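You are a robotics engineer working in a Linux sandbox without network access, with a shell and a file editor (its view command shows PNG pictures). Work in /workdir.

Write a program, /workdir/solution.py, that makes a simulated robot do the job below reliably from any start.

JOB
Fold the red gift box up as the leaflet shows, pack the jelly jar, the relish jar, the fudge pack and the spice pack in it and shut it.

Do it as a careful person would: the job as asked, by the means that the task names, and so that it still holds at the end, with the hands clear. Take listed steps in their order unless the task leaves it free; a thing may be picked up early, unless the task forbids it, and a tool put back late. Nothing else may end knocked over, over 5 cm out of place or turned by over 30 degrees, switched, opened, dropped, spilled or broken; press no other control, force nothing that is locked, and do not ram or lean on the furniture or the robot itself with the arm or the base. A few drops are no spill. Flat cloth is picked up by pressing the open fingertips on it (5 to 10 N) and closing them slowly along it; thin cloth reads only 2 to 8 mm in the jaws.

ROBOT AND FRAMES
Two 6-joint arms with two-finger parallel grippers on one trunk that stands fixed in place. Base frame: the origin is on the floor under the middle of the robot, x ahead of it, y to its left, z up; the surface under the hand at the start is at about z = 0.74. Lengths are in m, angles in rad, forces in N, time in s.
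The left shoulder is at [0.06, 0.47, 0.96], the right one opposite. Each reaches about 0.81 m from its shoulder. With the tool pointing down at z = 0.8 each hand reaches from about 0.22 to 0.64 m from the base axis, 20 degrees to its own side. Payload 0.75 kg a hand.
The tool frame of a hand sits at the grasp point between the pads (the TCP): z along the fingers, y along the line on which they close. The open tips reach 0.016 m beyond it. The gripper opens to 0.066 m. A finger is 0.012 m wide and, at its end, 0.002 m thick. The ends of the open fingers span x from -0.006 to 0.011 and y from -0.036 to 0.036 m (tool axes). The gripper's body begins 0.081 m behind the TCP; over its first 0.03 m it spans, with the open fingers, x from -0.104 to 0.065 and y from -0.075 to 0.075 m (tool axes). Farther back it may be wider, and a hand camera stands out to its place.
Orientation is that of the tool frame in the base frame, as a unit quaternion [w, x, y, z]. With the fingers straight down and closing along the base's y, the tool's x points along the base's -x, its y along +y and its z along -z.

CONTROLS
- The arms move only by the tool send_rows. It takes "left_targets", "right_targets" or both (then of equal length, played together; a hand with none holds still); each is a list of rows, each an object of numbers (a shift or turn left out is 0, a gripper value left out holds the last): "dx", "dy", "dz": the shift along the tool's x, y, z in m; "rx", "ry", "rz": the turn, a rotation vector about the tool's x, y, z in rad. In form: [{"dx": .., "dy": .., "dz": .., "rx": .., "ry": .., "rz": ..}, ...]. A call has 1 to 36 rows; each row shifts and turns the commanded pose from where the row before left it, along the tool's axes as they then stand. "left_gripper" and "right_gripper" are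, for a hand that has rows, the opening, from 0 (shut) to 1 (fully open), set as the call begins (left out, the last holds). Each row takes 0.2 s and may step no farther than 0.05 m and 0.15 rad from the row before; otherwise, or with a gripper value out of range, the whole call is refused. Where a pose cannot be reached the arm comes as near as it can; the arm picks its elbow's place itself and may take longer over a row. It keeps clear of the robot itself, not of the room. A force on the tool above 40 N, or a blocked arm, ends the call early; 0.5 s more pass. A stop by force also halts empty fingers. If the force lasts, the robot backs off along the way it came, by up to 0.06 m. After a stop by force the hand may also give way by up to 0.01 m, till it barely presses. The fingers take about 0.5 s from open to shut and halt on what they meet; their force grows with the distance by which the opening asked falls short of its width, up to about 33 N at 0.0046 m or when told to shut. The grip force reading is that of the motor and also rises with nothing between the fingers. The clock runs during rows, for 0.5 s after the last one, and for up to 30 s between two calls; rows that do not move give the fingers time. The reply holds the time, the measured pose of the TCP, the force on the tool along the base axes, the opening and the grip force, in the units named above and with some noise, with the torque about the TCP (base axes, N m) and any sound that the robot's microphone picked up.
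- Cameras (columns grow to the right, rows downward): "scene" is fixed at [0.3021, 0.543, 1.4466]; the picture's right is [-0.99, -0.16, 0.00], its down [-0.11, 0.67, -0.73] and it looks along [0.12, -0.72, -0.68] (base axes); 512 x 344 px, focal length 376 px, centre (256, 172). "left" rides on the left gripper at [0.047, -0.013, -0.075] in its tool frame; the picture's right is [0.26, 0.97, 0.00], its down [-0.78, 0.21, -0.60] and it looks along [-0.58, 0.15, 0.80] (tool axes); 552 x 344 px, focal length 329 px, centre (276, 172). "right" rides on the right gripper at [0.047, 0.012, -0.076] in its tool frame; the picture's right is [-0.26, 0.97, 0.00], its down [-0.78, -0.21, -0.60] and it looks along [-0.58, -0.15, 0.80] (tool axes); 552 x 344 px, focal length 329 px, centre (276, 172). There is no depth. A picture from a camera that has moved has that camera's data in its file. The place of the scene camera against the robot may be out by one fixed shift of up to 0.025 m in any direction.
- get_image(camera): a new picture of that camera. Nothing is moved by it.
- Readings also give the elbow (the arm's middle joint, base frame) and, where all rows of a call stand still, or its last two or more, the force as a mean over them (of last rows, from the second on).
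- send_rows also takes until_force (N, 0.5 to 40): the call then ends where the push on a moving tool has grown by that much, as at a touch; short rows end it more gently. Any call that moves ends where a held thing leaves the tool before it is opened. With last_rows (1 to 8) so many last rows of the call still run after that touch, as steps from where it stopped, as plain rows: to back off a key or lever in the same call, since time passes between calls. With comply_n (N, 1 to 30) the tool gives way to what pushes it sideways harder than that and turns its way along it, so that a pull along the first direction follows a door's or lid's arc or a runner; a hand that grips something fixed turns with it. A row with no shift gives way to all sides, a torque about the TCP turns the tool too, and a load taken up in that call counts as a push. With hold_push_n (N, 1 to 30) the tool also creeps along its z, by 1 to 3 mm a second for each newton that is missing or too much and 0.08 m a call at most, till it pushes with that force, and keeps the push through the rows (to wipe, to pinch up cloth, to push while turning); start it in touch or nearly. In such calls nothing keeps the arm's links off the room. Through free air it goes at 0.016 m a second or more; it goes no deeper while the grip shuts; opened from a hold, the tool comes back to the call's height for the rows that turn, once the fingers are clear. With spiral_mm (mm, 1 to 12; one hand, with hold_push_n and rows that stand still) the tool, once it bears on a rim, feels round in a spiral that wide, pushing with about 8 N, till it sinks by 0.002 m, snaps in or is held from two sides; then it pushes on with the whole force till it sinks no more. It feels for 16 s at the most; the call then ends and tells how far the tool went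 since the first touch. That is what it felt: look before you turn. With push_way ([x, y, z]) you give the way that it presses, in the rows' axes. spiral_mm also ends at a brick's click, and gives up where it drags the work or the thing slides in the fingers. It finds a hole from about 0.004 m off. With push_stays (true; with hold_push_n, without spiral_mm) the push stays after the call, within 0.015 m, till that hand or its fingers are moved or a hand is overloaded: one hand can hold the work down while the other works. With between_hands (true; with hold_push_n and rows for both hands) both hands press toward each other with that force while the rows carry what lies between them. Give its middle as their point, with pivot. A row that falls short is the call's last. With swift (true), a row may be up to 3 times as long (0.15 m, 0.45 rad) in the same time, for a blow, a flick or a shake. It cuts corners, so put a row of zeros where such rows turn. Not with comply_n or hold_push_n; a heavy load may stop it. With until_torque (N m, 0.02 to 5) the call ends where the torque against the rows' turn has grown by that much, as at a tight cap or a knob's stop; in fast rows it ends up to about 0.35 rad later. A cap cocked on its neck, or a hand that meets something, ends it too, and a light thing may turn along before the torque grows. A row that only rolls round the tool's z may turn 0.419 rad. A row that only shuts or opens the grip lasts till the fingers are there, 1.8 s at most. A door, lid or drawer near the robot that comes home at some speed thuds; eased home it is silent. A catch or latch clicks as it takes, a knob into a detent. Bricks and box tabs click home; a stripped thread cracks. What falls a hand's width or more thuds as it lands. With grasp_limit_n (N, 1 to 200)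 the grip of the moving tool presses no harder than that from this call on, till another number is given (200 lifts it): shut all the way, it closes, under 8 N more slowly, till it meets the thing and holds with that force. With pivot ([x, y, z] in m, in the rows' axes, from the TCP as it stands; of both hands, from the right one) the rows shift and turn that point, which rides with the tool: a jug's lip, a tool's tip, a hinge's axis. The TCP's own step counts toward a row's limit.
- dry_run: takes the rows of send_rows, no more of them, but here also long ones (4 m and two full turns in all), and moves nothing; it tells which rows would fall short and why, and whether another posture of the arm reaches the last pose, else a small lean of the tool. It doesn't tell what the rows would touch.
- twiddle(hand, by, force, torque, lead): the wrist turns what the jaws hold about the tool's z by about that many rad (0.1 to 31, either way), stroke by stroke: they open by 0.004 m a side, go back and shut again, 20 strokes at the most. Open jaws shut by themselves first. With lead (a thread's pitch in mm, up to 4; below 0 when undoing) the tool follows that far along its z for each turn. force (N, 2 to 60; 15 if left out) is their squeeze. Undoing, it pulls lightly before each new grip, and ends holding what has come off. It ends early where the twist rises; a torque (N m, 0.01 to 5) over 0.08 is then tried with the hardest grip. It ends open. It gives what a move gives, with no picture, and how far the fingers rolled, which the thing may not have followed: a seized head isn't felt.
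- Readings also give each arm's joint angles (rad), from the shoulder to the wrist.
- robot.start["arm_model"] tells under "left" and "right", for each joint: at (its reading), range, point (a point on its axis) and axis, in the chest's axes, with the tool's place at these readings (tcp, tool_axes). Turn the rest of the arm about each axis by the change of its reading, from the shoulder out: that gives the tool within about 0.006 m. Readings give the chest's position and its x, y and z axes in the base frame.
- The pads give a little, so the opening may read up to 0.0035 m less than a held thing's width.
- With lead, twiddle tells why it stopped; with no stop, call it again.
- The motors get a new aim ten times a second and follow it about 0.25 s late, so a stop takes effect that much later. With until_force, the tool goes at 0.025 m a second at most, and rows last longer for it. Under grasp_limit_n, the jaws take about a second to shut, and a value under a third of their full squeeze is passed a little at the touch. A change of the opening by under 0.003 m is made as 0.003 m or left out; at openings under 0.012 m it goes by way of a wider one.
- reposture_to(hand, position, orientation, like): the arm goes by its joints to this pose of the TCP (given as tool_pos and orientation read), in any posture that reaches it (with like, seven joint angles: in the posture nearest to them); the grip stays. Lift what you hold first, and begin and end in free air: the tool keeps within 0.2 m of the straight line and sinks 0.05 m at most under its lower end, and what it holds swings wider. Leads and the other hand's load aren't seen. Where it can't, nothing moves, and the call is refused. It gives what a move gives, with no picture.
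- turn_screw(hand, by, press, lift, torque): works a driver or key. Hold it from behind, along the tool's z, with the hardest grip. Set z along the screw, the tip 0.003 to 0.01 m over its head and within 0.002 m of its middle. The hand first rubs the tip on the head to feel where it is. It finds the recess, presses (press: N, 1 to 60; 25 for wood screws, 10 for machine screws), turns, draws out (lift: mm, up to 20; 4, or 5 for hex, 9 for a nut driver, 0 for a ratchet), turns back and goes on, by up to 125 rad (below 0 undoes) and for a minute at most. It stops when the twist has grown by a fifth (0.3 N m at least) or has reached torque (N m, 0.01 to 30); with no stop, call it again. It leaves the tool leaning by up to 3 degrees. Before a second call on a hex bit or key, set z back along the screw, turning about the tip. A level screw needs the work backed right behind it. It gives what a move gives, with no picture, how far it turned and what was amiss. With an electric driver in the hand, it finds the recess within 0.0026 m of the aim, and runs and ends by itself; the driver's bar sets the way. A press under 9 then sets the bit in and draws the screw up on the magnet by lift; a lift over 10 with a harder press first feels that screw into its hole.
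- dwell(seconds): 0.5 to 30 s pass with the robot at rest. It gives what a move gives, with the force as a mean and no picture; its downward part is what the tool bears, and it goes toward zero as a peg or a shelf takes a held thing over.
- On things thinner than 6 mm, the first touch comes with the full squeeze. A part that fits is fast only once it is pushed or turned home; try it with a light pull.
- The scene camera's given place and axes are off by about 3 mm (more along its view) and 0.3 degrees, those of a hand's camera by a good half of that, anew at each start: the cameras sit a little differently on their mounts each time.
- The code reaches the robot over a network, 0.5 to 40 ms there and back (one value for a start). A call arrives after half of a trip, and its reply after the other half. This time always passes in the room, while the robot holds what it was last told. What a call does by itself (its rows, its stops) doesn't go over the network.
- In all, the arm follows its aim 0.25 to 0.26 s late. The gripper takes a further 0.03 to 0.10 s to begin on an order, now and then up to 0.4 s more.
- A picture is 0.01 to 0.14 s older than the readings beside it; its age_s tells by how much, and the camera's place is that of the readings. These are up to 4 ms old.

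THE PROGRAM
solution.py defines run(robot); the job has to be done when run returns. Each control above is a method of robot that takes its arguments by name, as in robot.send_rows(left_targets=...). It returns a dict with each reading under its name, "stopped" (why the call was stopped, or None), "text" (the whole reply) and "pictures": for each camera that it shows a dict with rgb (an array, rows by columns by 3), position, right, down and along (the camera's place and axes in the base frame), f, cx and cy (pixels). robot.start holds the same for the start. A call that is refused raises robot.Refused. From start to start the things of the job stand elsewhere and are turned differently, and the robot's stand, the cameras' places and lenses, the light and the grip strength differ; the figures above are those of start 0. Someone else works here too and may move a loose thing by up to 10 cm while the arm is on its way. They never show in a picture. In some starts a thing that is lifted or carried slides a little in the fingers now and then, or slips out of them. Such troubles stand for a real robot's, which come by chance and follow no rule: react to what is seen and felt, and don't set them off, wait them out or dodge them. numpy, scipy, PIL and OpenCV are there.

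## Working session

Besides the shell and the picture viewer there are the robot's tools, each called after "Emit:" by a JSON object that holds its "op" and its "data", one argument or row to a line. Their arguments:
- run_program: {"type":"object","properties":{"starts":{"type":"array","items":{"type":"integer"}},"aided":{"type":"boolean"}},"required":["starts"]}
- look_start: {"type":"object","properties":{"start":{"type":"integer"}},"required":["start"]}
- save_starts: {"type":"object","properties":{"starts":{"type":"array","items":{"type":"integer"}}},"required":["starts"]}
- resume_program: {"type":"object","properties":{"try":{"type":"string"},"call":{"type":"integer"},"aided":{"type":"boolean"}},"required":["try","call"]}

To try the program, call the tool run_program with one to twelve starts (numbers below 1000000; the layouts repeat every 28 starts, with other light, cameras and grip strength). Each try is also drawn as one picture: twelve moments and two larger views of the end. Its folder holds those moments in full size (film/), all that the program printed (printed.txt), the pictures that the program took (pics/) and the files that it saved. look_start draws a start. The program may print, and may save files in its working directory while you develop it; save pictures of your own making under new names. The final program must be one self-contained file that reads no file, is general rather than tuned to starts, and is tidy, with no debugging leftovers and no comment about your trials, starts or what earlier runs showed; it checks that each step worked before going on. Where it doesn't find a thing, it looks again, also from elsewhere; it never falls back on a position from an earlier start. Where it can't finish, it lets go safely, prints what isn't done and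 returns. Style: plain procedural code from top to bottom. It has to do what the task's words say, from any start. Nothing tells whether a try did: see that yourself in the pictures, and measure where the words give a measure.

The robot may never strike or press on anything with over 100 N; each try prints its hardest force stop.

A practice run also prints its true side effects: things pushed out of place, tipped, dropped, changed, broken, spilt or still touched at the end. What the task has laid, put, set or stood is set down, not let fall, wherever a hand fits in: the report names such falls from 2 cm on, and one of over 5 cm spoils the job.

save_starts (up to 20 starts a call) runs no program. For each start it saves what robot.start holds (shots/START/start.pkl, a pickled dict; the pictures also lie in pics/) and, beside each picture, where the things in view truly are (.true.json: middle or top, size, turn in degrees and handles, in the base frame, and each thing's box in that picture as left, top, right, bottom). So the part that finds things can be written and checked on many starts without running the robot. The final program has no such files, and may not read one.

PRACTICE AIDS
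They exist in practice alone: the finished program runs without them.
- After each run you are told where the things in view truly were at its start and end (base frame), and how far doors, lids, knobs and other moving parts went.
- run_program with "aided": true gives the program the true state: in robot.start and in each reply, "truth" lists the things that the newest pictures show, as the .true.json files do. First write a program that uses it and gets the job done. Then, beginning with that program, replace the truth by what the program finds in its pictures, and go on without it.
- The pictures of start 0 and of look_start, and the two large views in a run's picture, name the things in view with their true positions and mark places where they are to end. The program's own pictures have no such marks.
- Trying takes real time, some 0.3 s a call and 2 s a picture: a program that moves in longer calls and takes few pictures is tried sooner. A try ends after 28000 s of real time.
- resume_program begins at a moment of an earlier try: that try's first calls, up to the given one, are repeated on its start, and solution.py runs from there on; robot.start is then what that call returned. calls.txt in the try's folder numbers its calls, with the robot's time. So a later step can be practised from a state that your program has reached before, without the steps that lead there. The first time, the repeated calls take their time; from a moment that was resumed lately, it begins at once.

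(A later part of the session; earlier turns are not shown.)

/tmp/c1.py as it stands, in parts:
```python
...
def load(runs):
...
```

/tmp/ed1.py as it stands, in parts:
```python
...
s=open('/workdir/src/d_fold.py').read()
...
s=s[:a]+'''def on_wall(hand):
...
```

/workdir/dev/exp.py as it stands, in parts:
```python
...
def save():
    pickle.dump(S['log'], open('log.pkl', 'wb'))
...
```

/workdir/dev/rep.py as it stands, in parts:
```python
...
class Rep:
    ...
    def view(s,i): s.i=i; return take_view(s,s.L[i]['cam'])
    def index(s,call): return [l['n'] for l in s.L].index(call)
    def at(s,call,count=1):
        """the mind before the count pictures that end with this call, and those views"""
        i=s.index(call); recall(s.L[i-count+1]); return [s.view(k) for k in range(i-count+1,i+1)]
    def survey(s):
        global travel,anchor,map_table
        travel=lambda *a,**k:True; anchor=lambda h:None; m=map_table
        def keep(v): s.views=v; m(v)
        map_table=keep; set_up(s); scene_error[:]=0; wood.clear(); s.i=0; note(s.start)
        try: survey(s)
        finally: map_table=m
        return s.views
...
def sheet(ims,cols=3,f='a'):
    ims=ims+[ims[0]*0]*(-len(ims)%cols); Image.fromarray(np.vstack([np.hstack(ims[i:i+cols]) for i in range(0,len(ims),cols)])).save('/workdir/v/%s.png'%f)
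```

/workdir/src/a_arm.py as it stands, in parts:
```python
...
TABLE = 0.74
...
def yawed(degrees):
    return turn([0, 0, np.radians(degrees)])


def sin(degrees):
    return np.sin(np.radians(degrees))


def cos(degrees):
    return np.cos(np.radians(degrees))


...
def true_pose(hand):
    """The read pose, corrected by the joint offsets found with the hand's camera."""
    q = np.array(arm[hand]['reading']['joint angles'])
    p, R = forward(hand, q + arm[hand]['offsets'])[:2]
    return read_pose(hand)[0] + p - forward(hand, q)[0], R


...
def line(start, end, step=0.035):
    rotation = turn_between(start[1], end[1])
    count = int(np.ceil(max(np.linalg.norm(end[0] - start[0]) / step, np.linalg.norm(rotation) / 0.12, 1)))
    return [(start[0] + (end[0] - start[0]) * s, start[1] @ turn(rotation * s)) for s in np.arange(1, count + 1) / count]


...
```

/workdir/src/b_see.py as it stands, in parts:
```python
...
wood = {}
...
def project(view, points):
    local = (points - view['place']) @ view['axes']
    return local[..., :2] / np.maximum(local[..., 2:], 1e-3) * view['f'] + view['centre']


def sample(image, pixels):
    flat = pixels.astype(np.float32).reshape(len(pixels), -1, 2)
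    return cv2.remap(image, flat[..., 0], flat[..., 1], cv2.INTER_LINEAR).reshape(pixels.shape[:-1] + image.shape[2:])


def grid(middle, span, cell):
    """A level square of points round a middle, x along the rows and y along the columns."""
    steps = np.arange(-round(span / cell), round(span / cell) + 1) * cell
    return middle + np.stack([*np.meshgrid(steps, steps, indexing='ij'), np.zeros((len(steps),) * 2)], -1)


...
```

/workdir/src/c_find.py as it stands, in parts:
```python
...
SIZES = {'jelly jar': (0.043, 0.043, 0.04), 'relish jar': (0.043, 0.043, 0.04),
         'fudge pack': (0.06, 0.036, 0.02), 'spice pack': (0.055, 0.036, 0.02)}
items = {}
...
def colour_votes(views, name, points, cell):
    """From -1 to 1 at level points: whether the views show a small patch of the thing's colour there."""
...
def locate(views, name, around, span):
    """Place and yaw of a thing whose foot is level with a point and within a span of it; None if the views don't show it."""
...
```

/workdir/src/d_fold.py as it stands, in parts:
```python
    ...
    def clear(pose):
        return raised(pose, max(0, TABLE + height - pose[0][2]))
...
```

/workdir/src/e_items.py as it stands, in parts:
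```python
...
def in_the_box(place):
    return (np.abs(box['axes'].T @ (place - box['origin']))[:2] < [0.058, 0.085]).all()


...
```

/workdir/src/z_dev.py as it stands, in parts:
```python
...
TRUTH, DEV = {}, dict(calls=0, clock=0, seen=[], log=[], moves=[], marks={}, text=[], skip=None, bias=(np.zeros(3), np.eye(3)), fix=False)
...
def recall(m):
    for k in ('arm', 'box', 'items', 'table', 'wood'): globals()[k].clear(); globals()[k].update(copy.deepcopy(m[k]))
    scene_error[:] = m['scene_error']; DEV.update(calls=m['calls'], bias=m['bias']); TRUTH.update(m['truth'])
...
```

```bash
cd /workdir; sed -n '/^def take_view/,/^def /p;/^def shown/,/^def /p;/^def wood_colour/,/^def /p;/^PALE/p;/^WHITE/p' src/b_see.py; grep -n "PALE\b" src/b_see.py | head -3
```

```text
PALE, WHITE = 0.16, 0.3
def wood_colour(view):
    """The table's colour, against which the other colours of that camera are judged."""
    pixels = project(view, grid([0.5, 0, TABLE], 0.3, 0.005))
    rgb = sample(view['rgb'], pixels)
    return np.median(rgb[(rgb[..., 0] > 1.5 * rgb[..., 2]) & (rgb[..., 0] > 50) & (sample(view['red'], pixels) < 0.15)], 0)


def nudge(view, error):
def take_view(robot, camera):
    """A picture with its camera's place, how red and how pale each pixel is, and where the robot hides the view."""
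    view = plain_view(robot.get_image(camera=camera)['pictures'][camera])
    if camera not in wood:
        wood[camera] = wood_colour(view)
    colour = view['rgb'] / wood[camera]
    view.update(camera=camera, tint=np.log((colour[..., 1] + 0.05) / (colour[..., 0] + 0.05)),
                blue=np.log((colour[..., 2] + 0.05) / (colour[..., 1] + 0.05)))
    dark = (view['rgb'].max(2) < 45) & (view['red'] < 0.15) & (view['red'] > -0.08)
    if camera in HANDS:
        p, R = read_pose(camera)
        fingers = np.zeros(dark.shape, np.uint8)
        for side in (1, -1):
            pixels = project(view, ((FINGER + [0, gap(camera) / 2, 0]) * [1, side, 1]) @ R.T + p)
            cv2.fillConvexPoly(fingers, cv2.convexHull(np.int32(pixels)), 1)
        hidden = cv2.dilate(cv2.morphologyEx(np.uint8(dark), cv2.MORPH_OPEN, disc(7)), disc(7)) | cv2.dilate(fingers, disc(25))
        q = np.array(arm[camera]['reading']['joint angles'])
        p, R = forward(camera, q)[:2]
        view.update(q=q, on_tool=(R.T @ (view['place'] - p), R.T @ view['axes']))
        place_camera(view)
    else:
        grey = (view['tint'] > PALE) & (view['red'] > -0.07) & (colour[..., 0] < 1.25)
        hidden = cv2.dilate(cv2.morphologyEx(np.uint8(dark | grey), cv2.MORPH_OPEN, disc(5)), disc(7))
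        nudge(view, scene_error)
    view['clear'] = np.float32(1 - hidden)
    return view


def place_camera(view):
def shown(view, image, points):
    """What an image of the view holds at these points; zero where they are hidden or out of the picture."""
    return sample(np.float32(image) * view['clear'], project(view, points)) * ((points - view['place']) @ view['axes'][:, 2] > 0.02)


# ---------------------------------------------------------------- finding the box

def paint(mask, view, polygon):
81:PALE, WHITE = 0.16, 0.3
145:        grey = (view['tint'] > PALE) & (view['red'] > -0.07) & (colour[..., 0] < 1.25)
```

```bash
cd /workdir; cat > /tmp/x1.py <<'E'
exec(open('/workdir/dev/rep.py').read())
r=Rep(sys.argv[1]); T=[]
out=lambda *a: T.append(' '.join(map(str,a)))
V=r.survey(); print(len(V), T[0])
pts=grid(np.array([0.48,0,TABLE+0.03]),0.55,0.003)
ims=[]
keep=dict(items)
for name in ('spice pack','fudge pack','relish jar'):
    items.clear()
    P=grid(np.array([0.48,0,TABLE+(0.04 if 'jar' in name else 0.013)]),0.55,0.003)
    v=colour_votes(V,name,P,0.003)
    im=np.uint8(np.dstack([127+127*v]*3)); 
    for n,it in keep.items():
        i,j=np.round((it['place'][:2]-P[0,0,:2])/0.003).astype(int); cv2.circle(im,(j,i),12,(255,0,0),1)
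    for n in SIZES:
        i,j=np.round((np.array(TRUTH[n]['centre'])[:2]-P[0,0,:2])/0.003).astype(int); cv2.circle(im,(j,i),14,(0,255,0),1)
    ims.append(im[::-1,::-1][60:290])
top=np.hstack(ims)
pics=[cv2.resize(np.uint8(255*(np.clip(v['rgb'],0,255)/255)**.7),(top.shape[1]//3,230)) for v in V]
sel=eval(sys.argv[2])
pics=[pics[k] for k in sel]
rows=[np.hstack(pics[i:i+3]) for i in range(0,len(pics),3)]
Image.fromarray(np.vstack([top[:,:rows[0].shape[1]]]+rows)).save('/workdir/v/'+sys.argv[3]+'.png')
E
python3 /tmp/x1.py 054_start15 "[-1,-2,-3,0,1,4]" a; python3 /tmp/x1.py 054_start20 "[-1,0,2,4,8,12]" b
```

```text
15 bias [-2.9 -2.1  0. ] -0.92 cpu 6.6 items [ 2.9 -4.9  0. ] [-3.1 -1.9  0. ] [ -67.1 -533.9   80. ] [-2.1  0.1  1. ]
15 bias [ 2.  -3.8  0. ] -0.53 cpu 7.4 items [ 263.  -103.2    0. ] [ 1.  -2.2  0. ] [ 1.  -1.2  1. ] [-3.  -0.2  0. ]
```

View /workdir/v/a.png

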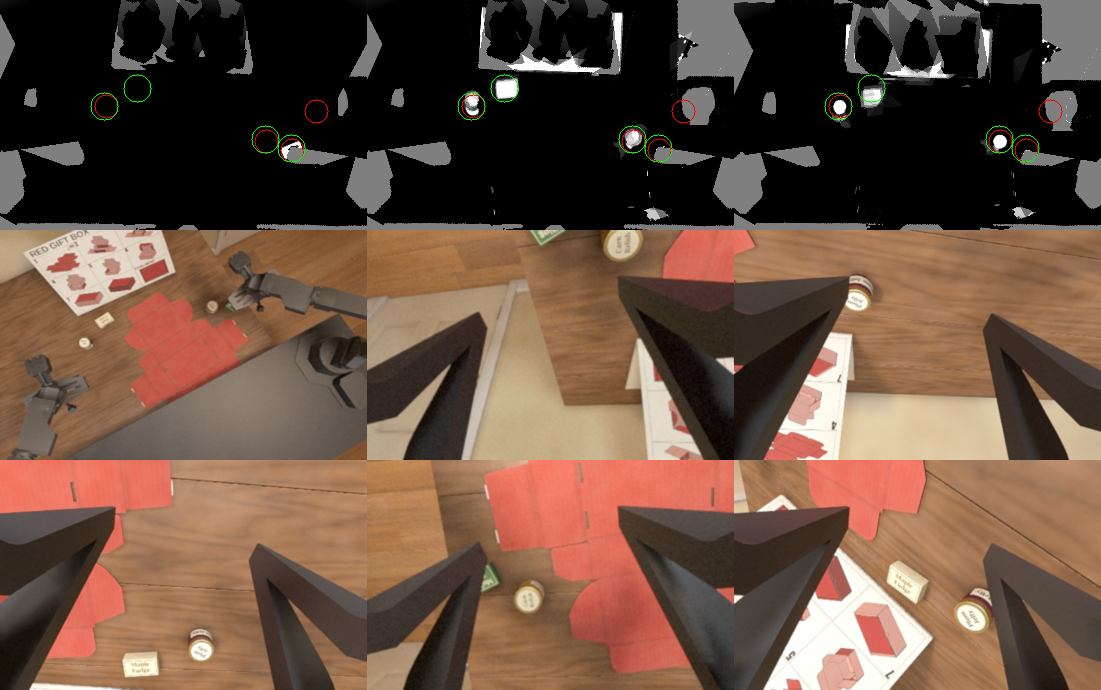

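View /workdir/v/b.png

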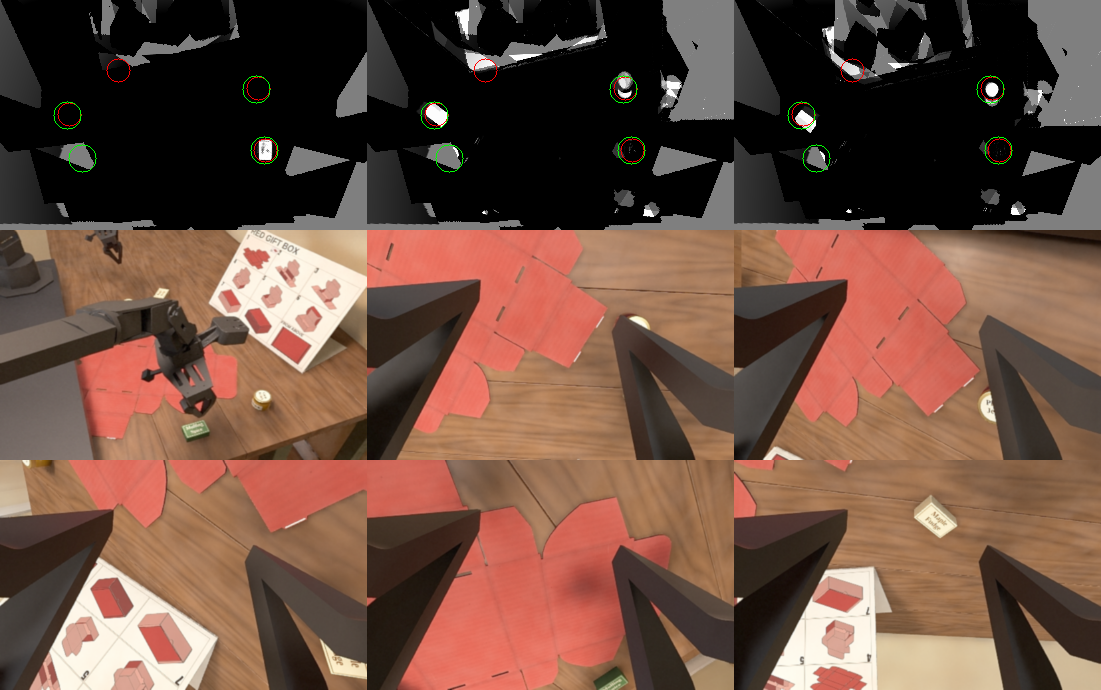

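```bash
cd /workdir; cat > /tmp/x2.py <<'E'
exec(open('/workdir/dev/rep.py').read())
ims=[]
for a in sys.argv[1:]:
    run,cs=a.split(':'); r=Rep(run)
    for c in cs.split(','):
        l=r.L[r.index(int(c))]; im=cv2.imdecode(l['pic']['rgb'],1); im=np.uint8(255*(im/255)**.7)
        im=cv2.resize(im,(414,258)); cv2.putText(im,run[-7:]+' '+c+l['cam'][0],(3,12),0,.45,(0,255,255)); ims.append(im)
sheet(ims,3)
E
python3 - <<'E'
import pickle
L=pickle.load(open('/workdir/runs/054_start18/log.pkl','rb')); print([(l['n'],l['cam']) for l in L if l['n']>312])
E
python3 /tmp/x2.py 054_start15:38,42,358 054_start20:291,294 054_start18:313,323,327,331
```

```text
[(313, 'left'), (323, 'left'), (324, 'right'), (325, 'scene'), (327, 'left'), (328, 'right'), (329, 'scene'), (331, 'left'), (332, 'right'), (333, 'scene')]
```

View /workdir/v/a.png

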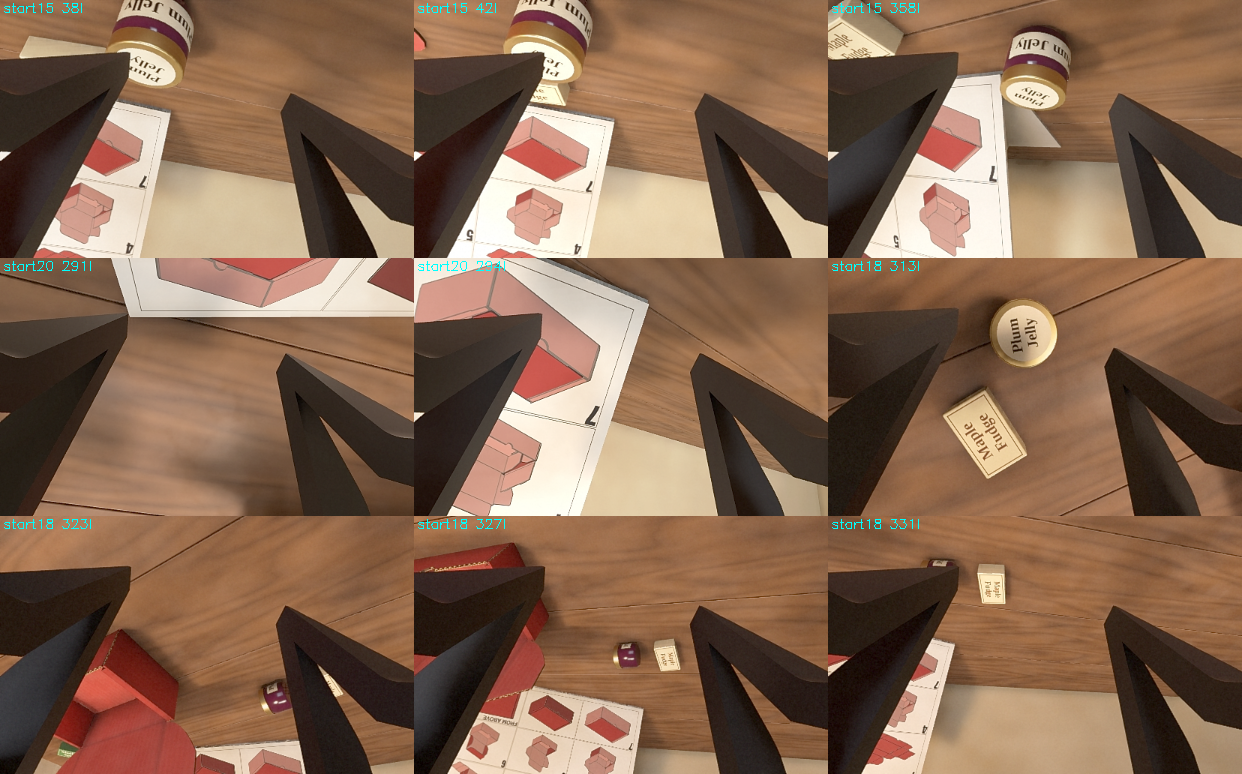

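```bash
cd /workdir; cat > /tmp/x3.py <<'E'
exec(open('/workdir/dev/rep.py').read())
import collections
rows=collections.defaultdict(list)
for run in sorted(glob.glob('/workdir/runs/054*'))[:8]:
    r=Rep(run.split('/')[-1])
    for c in [l['n'] for l in r.L if 'see_item' in l['by']]:
        v=r.at(c)[0]; name=min(SIZES,key=lambda n:np.linalg.norm(TRUTH[n]['centre']-true_pose(v['camera'])[0]))
        t=TRUTH[name]; foot=np.array(t['centre'])+DEV['bias'][0]-[0,0,SIZES[name][2]/2]
        if abs(foot[2]-TABLE)>0.001 or len(rows[name])>=8: continue
        f=locate([v],name,foot,0.01)
        if not f or DEV['score']<0.85: continue
        foot=f['place']; s=SIZES[name]
        top=sample(v['rgb'],project(v,grid(foot+[0,0,s[2]],0.035,0.0005)))[:140,:140]
        e=v['place']-foot; a0=np.arctan2(e[1],e[0])
        A,Z=np.meshgrid(a0+np.linspace(-1,1,140),np.arange(0.05,-0.02,-0.0005)[:140])
        side=sample(v['rgb'],project(v,foot+np.dstack([0.0213*np.cos(A),0.0213*np.sin(A),Z])))
        side[::20,:8]=(0,255,255); top[70,::20]=(0,255,255)
        rows[name].append(np.uint8(255*(np.clip(np.vstack([top,side]) if 'jar' in name else top,0,255)/255)**.7))
n=min(map(len,rows.values())); print({k:len(v) for k,v in rows.items()})
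Image.fromarray(np.vstack([np.hstack(rows[k][:n]) for k in SIZES])).save('/workdir/v/a.png')
E
python3 /tmp/x3.py; sed -n '/^def plain_view/,/^def wood/p;/^def sample/,/^def /p;/^def project/,/^def /p;/^def grid/,/^def /p' src/b_see.py
```

```text
{'fudge pack': 8, 'relish jar': 8, 'jelly jar': 8, 'spice pack': 8}
def project(view, points):
    local = (points - view['place']) @ view['axes']
    return local[..., :2] / np.maximum(local[..., 2:], 1e-3) * view['f'] + view['centre']


def sample(image, pixels):
def sample(image, pixels):
    flat = pixels.astype(np.float32).reshape(len(pixels), -1, 2)
    return cv2.remap(image, flat[..., 0], flat[..., 1], cv2.INTER_LINEAR).reshape(pixels.shape[:-1] + image.shape[2:])


def grid(middle, span, cell):
def grid(middle, span, cell):
    """A level square of points round a middle, x along the rows and y along the columns."""
    steps = np.arange(-round(span / cell), round(span / cell) + 1) * cell
    return middle + np.stack([*np.meshgrid(steps, steps, indexing='ij'), np.zeros((len(steps),) * 2)], -1)


def disc(size):
def plain_view(picture):
    rgb = cv2.GaussianBlur(picture['rgb'].astype(np.float32), (0, 0), 0.8)
    axes = Rotation.from_matrix(np.column_stack([picture['right'], picture['down'], picture['along']])).as_matrix()
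    return dict(rgb=rgb, place=np.array(picture['position']), axes=axes, f=picture['f'], centre=np.array([picture['cx'], picture['cy']]) - 0.5,
                red=(rgb[..., 0] - 2 * rgb[..., 1] + rgb[..., 2]) / (rgb.sum(2) + 30))


def wood_colour(view):
```

View /workdir/v/a.png

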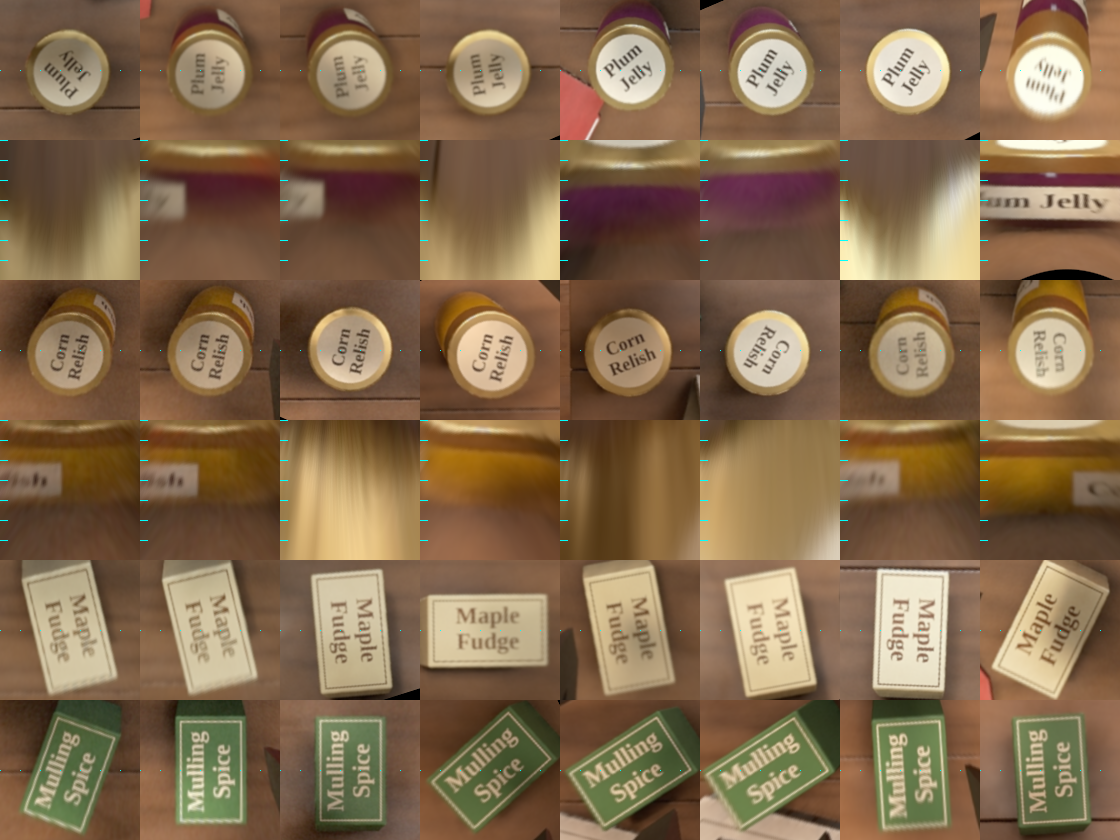

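```bash
cd /workdir; ls runs | grep -v "^0[0-3]" | tr '\n' ' '; cat > /tmp/x4.py <<'E'
exec(open('/workdir/dev/rep.py').read())
import collections
D=collections.defaultdict(list)
rng=np.random.default_rng(0)
def feat(v,P):
    px=project(v,P[None]); ok=sample(v['clear'],px)[0]>0.99 if True else 1
    inside=(px[0,:,0]>1)&(px[0,:,0]<v['rgb'].shape[1]-2)&(px[0,:,1]>1)&(px[0,:,1]<342)
    c=sample(v['rgb'],px)[0]/wood[v['camera']]
    return np.column_stack([sample(np.float32(v['tint']),px)[0],sample(np.float32(v['blue']),px)[0],np.log(c.mean(1)+.02),ok])[inside]
for run in sorted(glob.glob('/workdir/runs/054*')+glob.glob('/workdir/runs/044*')):
    r=Rep(run.split('/')[-1])
    for c in [l['n'] for l in r.L if 'see_item' in l['by']]:
        v=r.at(c)[0]; name=min(SIZES,key=lambda n:np.linalg.norm(TRUTH[n]['centre']-true_pose(v['camera'])[0]))
        t=TRUTH[name]; foot=np.array(t['centre'])+DEV['bias'][0]-[0,0,SIZES[name][2]/2]
        if abs(foot[2]-TABLE)>0.005: continue
        f=locate([v],name,foot,0.01)
        if not f or DEV['score']<0.8: continue
        foot=f['place']; s=SIZES[name]; e=v['place']-foot; a0=np.arctan2(e[1],e[0]); N=12
        def ring(r0,r1,z0,z1,half=np.pi):
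            a=a0+rng.uniform(-half,half,N); q=rng.uniform(r0,r1,N); return foot+np.column_stack([q*np.cos(a),q*np.sin(a),rng.uniform(z0,z1,N)])
        oblique=np.hypot(*e[:2])>0.5*e[2]
        if 'jar' in name:
            D['label'].append(feat(v,ring(0,0.014,.04,.04))); D['gold'].append(feat(v,ring(0.018,0.019,.04,.04)))
            if oblique:
                D['goldside'].append(feat(v,ring(0.0205,0.0205,.033,.037,.7))); D[name].append(feat(v,ring(0.0215,0.0215,.005,.025,.7)))
        else:
            D[name].append(feat(v,foot+[0,0,.02]+(rng.uniform(-1,1,(N,3))*[s[0]/2-.003,s[1]/2-.003,0])@yawed(f['yaw']).T))
        if abs(foot[2]-TABLE)<0.001 and not in_the_box(foot): D['wood'].append(feat(v,ring(0.037,0.045,0,0,1.5)))
    for k in range(15):
        v=r.at(r.L[k]['n'])[0] if k==14 else None
    recall(r.L[15])
    for k in range(15):
        v=r.view(k); px=rng.uniform([0,0],[510,340],(60,2))[None]; c=sample(v['rgb'],px)[0]/wood[v['camera']]
        D['any'].append(np.column_stack([sample(np.float32(v['tint']),px)[0],sample(np.float32(v['blue']),px)[0],np.log(c.mean(1)+.02),sample(v['clear'],px)[0]>.99]))
pickle.dump(D,open('/tmp/D.pkl','wb'))
E
python3 /tmp/x4.py; cat > /tmp/x5.py <<'E'
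import pickle,numpy as np,cv2
from PIL import Image
D=pickle.load(open('/tmp/D.pkl','rb'))
col={'any':(90,90,90),'wood':(200,120,60),'label':(255,255,255),'gold':(255,200,0),'goldside':(255,0,0),'jelly jar':(255,0,255),'relish jar':(255,255,0),'fudge pack':(0,200,255),'spice pack':(0,255,0)}
im=np.zeros((700,1100,3),np.uint8)
def xy(t,b): return int(500+t*450),int(330-b*260)
for g in np.arange(-1,1.3,.2):
    cv2.line(im,xy(g,-2),xy(g,2),(40,40,40)); cv2.line(im,xy(-2,g),xy(2,g),(40,40,40)); cv2.putText(im,'%.1f'%g,(xy(g,0)[0],695),0,.4,(255,255,255)); cv2.putText(im,'%.1f'%g,(2,xy(0,g)[1]),0,.4,(255,255,255))
for k,c in col.items():
    X=np.vstack(D[k]); print(k,len(X),'hidden %.2f'%(1-X[:,3].mean()),*[np.percentile(X[X[:,3]>0,i],[5,25,50,75,95]).round(2) for i in range(3)])
    X=X[X[:,3]>0]
    for t,b,*_ in X[:: max(1,len(X)//(5000 if k=='any' else 500))]: cv2.circle(im,xy(t,b),1,c,-1)
Image.fromarray(im).save('/workdir/v/a.png')
E
python3 /tmp/x5.py
```

```text
040_start3 041_start0 041_start10 041_start16 041_start3 041_start8 042_start3 043_start3 044_start0 044_start1 044_start10 044_start12 044_start16 044_start19 044_start2 044_start24 044_start27 044_start5 044_start6 044_start8 045_start0 046_start1 047_start1 048_start24 048_start5 049_start5 050_start5 051_start5 052_start5 053_start2 054_start11 054_start13 054_start14 054_start15 054_start17 054_start18 054_start20 054_start21 054_start22 054_start4 054_start7 054_start9 any 21600 hidden 0.38 [nan nan nan nan nan] [nan nan nan nan nan] [nan nan nan nan nan]Traceback (most recent call last):
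  File "/tmp/x5.py", line 12, in <module>
    for t,b,*_ in X[:: max(1,len(X)//(5000 if k=='any' else 500))]: cv2.circle(im,xy(t,b),1,c,-1)
                                                                                  ~~^^^^^
  File "/tmp/x5.py", line 6, in xy
    def xy(t,b): return int(500+t*450),int(330-b*260)
                        ~~~^^^^^^^^^^^
ValueError: cannot convert float NaN to integer
```

View /workdir/v/a.png

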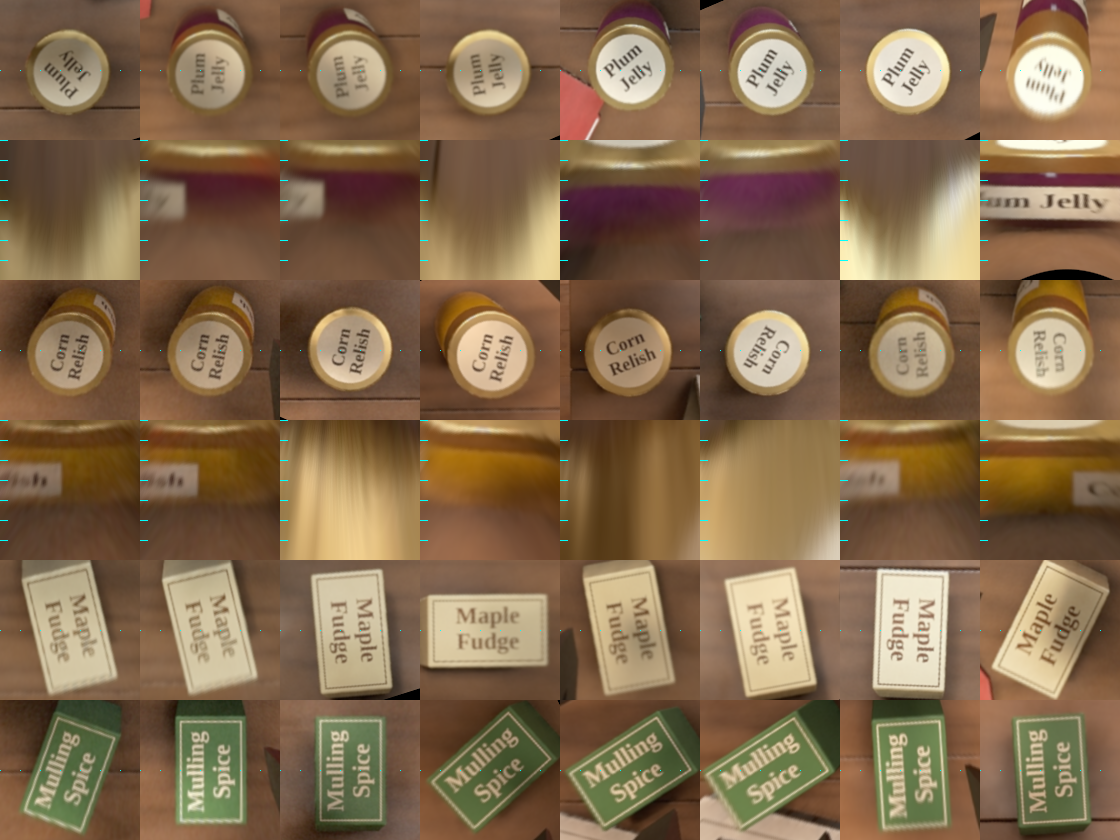

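```bash
cd /workdir; sed -i 's/X=np.vstack(D\[k\]);/X=np.vstack(D[k]); X=X[np.isfinite(X).all(1)];/' /tmp/x5.py; python3 /tmp/x5.py
```

```text
any 21180 hidden 0.38 [-0.65 -0.55 -0.02  0.04  0.37] [-0.08  0.01  0.18  0.26  0.38] [-0.35 -0.05  0.13  0.31  1.03]
wood 1825 hidden 0.08 [-0.06 -0.03 -0.    0.03  0.07] [-0.1  -0.03  0.02  0.07  0.15] [-0.77 -0.46 -0.27 -0.12  0.08]
label 1392 hidden 0.00 [0.18 0.25 0.29 0.32 0.37] [0.11 0.21 0.25 0.28 0.33] [-0.28  0.28  0.53  0.75  1.01]
gold 1392 hidden 0.00 [0.06 0.13 0.18 0.25 0.34] [-0.38 -0.23 -0.09  0.07  0.29] [-0.45 -0.02  0.26  0.56  0.93]
goldside 288 hidden 0.01 [-0.44 -0.22 -0.16 -0.08  0.1 ] [-1.28 -0.83 -0.63 -0.49 -0.23] [-1.14 -0.89 -0.78 -0.6  -0.16]
jelly jar 132 hidden 0.12 [-0.78 -0.58 -0.14  0.24  0.3 ] [-0.14  0.14  0.26  0.47  0.92] [-1.87 -1.38 -0.86  0.15  0.54]
relish jar 156 hidden 0.26 [-0.14 -0.05  0.16  0.38  0.42] [-2.08 -1.5   0.12  0.39  0.44] [-1.06 -0.77 -0.41  0.34  0.64]
fudge pack 683 hidden 0.00 [0.13 0.25 0.3  0.33 0.38] [-0.    0.1   0.14  0.18  0.24] [0.   0.53 0.81 0.95 1.11]
spice pack 540 hidden 0.00 [0.37 0.46 0.61 0.72 0.79] [-0.24 -0.12 -0.01  0.16  0.29] [-0.5  -0.17  0.1   0.49  0.92]
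```

View /workdir/v/a.png

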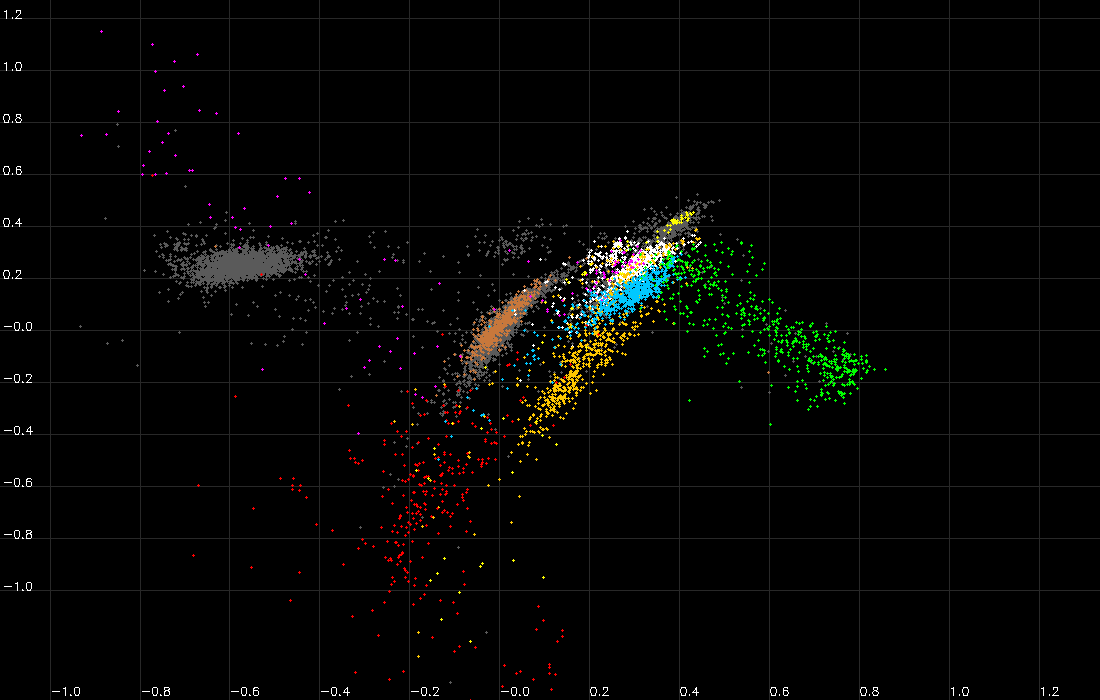

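```bash
cd /workdir; grep -n "SIZES\|outside(\|items\[" src/a_arm.py src/b_see.py src/d_fold.py src/f_lid.py src/z_dev.py | cut -c1-220; grep -n "locate\|see_item\|seek_item" dev/mock2.py src/z_dev.py | cut -c1-260; grep -n "WHITE" src/*.py | cut -c1-100; sed -n '/^def paint/,/^def /p;/^def disc/,/^def /p' src/b_see.py; sed -n '/^def turn/,/^def /p;/^def yawed/,/^def /p;/^def lean/,/^def /p;/^def cos/,/^def /p' src/a_arm.py
```

```text
src/z_dev.py:89:        out('bias', np.round(DEV['bias'][0] * 1000, 1), np.degrees(turn_between(B, box['axes'])[2]).round(2), 'cpu %.1f' % (time.process_time() - t), 'items', *[item_error(n, items[n]) for n in SIZES])
dev/mock2.py:74:def see_item(robot,hand,name,around,span=0): M['name']=name; return dict(items[name]) if span==0 else None
dev/mock2.py:75:def seek_item(robot,name):
src/z_dev.py:82:_measure, _survey, _see_item, _run = measure, survey, see_item, run
src/z_dev.py:92:def see_item(robot, hand, name, *a):
src/z_dev.py:93:    r = _see_item(robot, hand, name, *a)
src/b_see.py:81:PALE, WHITE = 0.16, 0.3
src/c_find.py:41:        paper = cv2.dilate(np.uint8(bulky(shown(view, (view['blue'] > WHITE) & (vie
def disc(size):
    return cv2.getStructuringElement(cv2.MORPH_ELLIPSE, (size, size))


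def plain_view(picture):
def paint(mask, view, polygon):
    local, kept = (polygon - view['place']) @ view['axes'], []
    for a, b in zip(local, np.roll(local, -1, 0)):
        if a[2] > 0.01:
            kept.append(a)
        if (a[2] > 0.01) != (b[2] > 0.01):
            kept.append(a + (b - a) * (0.01 - a[2]) / (b[2] - a[2]))
    if len(kept) > 2:
        kept = np.array(kept)
        cv2.fillPoly(mask, [np.int32(np.round(8 * (kept[:, :2] / kept[:, 2:] * view['f'] + view['centre'])))], 1, shift=3)


def facing(view, name, placed):
def turn(vector):
    return cv2.Rodrigues(np.asarray(vector, float))[0]


def turn_between(R0, R1):
def yawed(degrees):
    return turn([0, 0, np.radians(degrees)])


def sin(degrees):
def cos(degrees):
    return np.cos(np.radians(degrees))


def lean(hand, ahead, inward, yaw=0):
def lean(hand, ahead, inward, yaw=0):
    """Tool axes: pointing down and so many degrees ahead and inward, the hand's back yawed inward."""
    side = SIDE[hand]
    return axes_from([sin(ahead) / cos(ahead), -side * sin(inward) / cos(inward), -1], yawed(-side * yaw)[:, 1])


def at_tip(point, R, finger=0.0):
```

```bash
cd /workdir; sed -n '82,112p' src/z_dev.py | cut -c1-330; sed -n '40,110p' dev/mock2.py | cut -c1-250
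```

```text
_measure, _survey, _see_item, _run = measure, survey, see_item, run
def measure(*a):
    DEV['share'] = _measure(*a); return DEV['share']
def survey(robot):
    t = time.process_time(); _survey(robot)
    if 'floor' in TRUTH:
        o, B = truth_box(); DEV['bias'] = box['origin'] - o, box['axes'] @ B.T
        out('bias', np.round(DEV['bias'][0] * 1000, 1), np.degrees(turn_between(B, box['axes'])[2]).round(2), 'cpu %.1f' % (time.process_time() - t), 'items', *[item_error(n, items[n]) for n in SIZES])
    out('table', np.round(table['left'], 3), np.round(table['right'], 3), 'leaflet', np.round(table['leaflet'][table['leaflet'][:, 0].argmin()], 3), 'scene', np.round(scene_error * 1000, 1))
    for h in HANDS: out('   ', np.round(arm[h]['offsets'][JOINTS] * 1000), np.round(arm[h]['mount'] * 1000, 1))
def see_item(robot, hand, name, *a):
    r = _see_item(robot, hand, name, *a)
    out('   item %d %s %.2f' % (DEV['calls'], name, DEV['score']), r and (item_error(name, r) if name in TRUTH else np.round(r['place'], 3)), *([np.round(np.array(TRUTH[name]['centre']) * 1000), TRUTH[name].get('tilt')] if name in TRUTH else []))
    return r
for _n in ('look', 'find_box'): watched(_n)
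for _n in 'set_up survey clear_table find_box square_up fold_wall fold_ears let_go raise_side go_home look hold_back lean_back_wall lock_side roll_side pack hold_tuck fold_wing hold_wall crease_tuck'.split(): skippable(_n)
def run(robot):
    robot = Spy(robot); DEV.update(skip=FROM, start=robot.start)
    try:
        _run(robot)
    except Exception:
        out(traceback.format_exc()); print(traceback.format_exc()[-400:])
    finally:
        say('END')
        pickle.dump(DEV['marks'], open('marks.pkl', 'wb')); pickle.dump(DEV['moves'], open('moves.pkl', 'wb')); pickle.dump(robot.start, open('start.pkl', 'wb'))
        for l in DEV['log']: l['pic'] = dict(l['pic'], rgb=cv2.imencode('.png', l['pic']['rgb'])[1])
        pickle.dump(DEV['log'], open('log.pkl', 'wb')); open('dev.txt', 'w').write('\n'.join(DEV['text']) + '\n')
            arm[h].update(q=q,goal=pose); arm[h]['reading'].update({'joint angles':q,'tool_pos':forward(h,q)[0],'wrist_force':[0,0,20]})
        P={h:parts(h) for h in HANDS}; found=[('hands',)+c for c in clear(P['left'],P['right'],0.012)]
        B=panels(M['angles'](i/max(n-1,1)) if M.get('angles') else None); I=item_hulls()
        for h in paths:
            body={k:v for k,v in P[h].items() if k[:2] not in('f+','f-')}
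            found+=[(h,)+c for c in clear(P[h],{'plat':PLAT},0.008)]
            found+=[(h,k,'table',round((v[:,2].min()-TABLE)*1000)) for k,v in body.items() if v[:,2].min()<TABLE+0.006]
            found+=[(h,)+c for c in clear(P[h] if 'travel' in who or M.get('stage') else body,B,0.005)]
            found+=[(h,)+c for c in clear(P[h],I,0.003)]
            if M.get('held') and h==M['hh']:
                p,R=arm[h]['goal']; c=p+R@PAD; s=SIZES[M['held']]; c=c-[0,0,0.022 if 'jar' in M['held'] else 0.013]
                H={'held':cyl(c,c+[0,0,s[2]],s[0]/2) if 'jar' in M['held'] else boxpts((-s[0]/2,s[0]/2),(-s[1]/2,s[1]/2),(0,s[2]))@yawed(np.degrees(np.arctan2(R[1,1],R[0,1]))+90).T+c}
                found+=[(h,)+c for c in clear(H,{**I,**{k:v for k,v in B.items() if k!='floor'}},0.004)]
        for f in found: w(f[:3],(f[3],i))
    M['angles']=None
    if worst: print('   ? %s %d rows'%('>'.join(x for x in who if x not in('<lambda>','g','move')),n),'; '.join('%s %s/%s %d@%d'%(k[0][0],abbr(k[1]),abbr(k[2]),*v) for k,v in worst.items()))
    return True
class Fake:
    Refused=KeyboardInterrupt
    def __init__(s): s.start=pickle.load(open('/workdir/shots/%d/start.pkl'%N,'rb'))
    def dwell(s,seconds): M['time']+=seconds; return {}
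robot=Fake(); set_up(robot)
anchor=lambda h:None; moving=lambda f:M.update(angles=f); snap=lambda *a:None; take_view=lambda *a:None; measure=lambda *a:1
true_pose=lambda h:arm[h]['goal']
def say(l,*a):
    if 'took' in l or 'drew' in l or 'sought' in l: print('%.0fs'%M['time'],l,a)
def mark(l): print('%.0fs =='%M['time'],l)
def look(robot,hands,*d):
    if 'front' in d and box['angles'].get('front')==12: box['angles']['front']=26
    for h in HANDS:
        if h+' inner' in d and box['angles'].get(h+' inner')==7: box['angles'][h+' inner']=25
    for n in CREASES: box['angles'].setdefault(n,0)
    return box['angles']
def find_box(robot,*d): views_from(robot,LOOKOUTS[:1]); return look(robot,[],*d)
def see_item(robot,hand,name,around,span=0): M['name']=name; return dict(items[name]) if span==0 else None
def seek_item(robot,name):
    views_from(robot,LOOKOUTS[:1]); h=hand_for(name); items[name]['place']=items[name]['place']+0.055*unit([0.3,SIDE[h]*table[h][0],TABLE]-items[name]['place'])
t=json.load(open('/workdir/shots/%d/pics/000_scene.true.json'%N)); t=t['things'] if isinstance(t,dict) else t
for c in ('left','right'):
    u=json.load(open('/workdir/shots/%d/pics/000_%s.true.json'%(N,c))); t+=u['things'] if isinstance(u,dict) else u
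note({'truth':t})
for n in SIZES:
    items[n]=dict(place=np.r_[TRUTH[n]['centre'][:2],TABLE],yaw=TRUTH[n]['yaw']) if n in TRUTH else dict(place=np.array([0.45,0.2,TABLE]),yaw=0)
o,B=truth_box(); box.update(origin=o,axes=B,angles=dict.fromkeys(CREASES,0))
for h in HANDS:
    used=max([0.235]+[SIDE[h]*i['place'][1] for i in items.values()]); table[h]=used,(used+0.035 if h=='right' and N in(6,8,10,12,13,19,24) else 0.45)
table['leaflet']=np.array([[1.1,0,TABLE]])
print('start',N,np.round(o[:2],3),round(box_yaw()),*['%s %.2f %.2f'%(n[:3],*i['place'][:2]) for n,i in items.items()])
try:
    views_from(robot,SURVEY if WHAT=='all' else SURVEY[-1:]); mark('survey')
    M['stage']=1; clear_table(robot); M['stage']=0; print('parked',*['%s %.2f %.2f %.0f'%(n[:3],*i['place'][:2],i['yaw']) for n,i in items.items()])
    if WHAT=='all': fold_tray(robot)
    else:
        find_box(robot); square_up(robot,FLAT_PLACE,on_blank)
        box['origin']=np.array([0.43,0,TABLE]); box['angles'].update({'front':89,'back':90,**{h+n:90 for h in HANDS for n in(' outer',' top',' inner',' front ear',' back ear')}})
    M['stage']=1; pack_all(robot); M['stage']=0
    if WHAT=='all': shut_lid(robot)
except Stuck as e: print('STUCK',e)
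mark('end')
```

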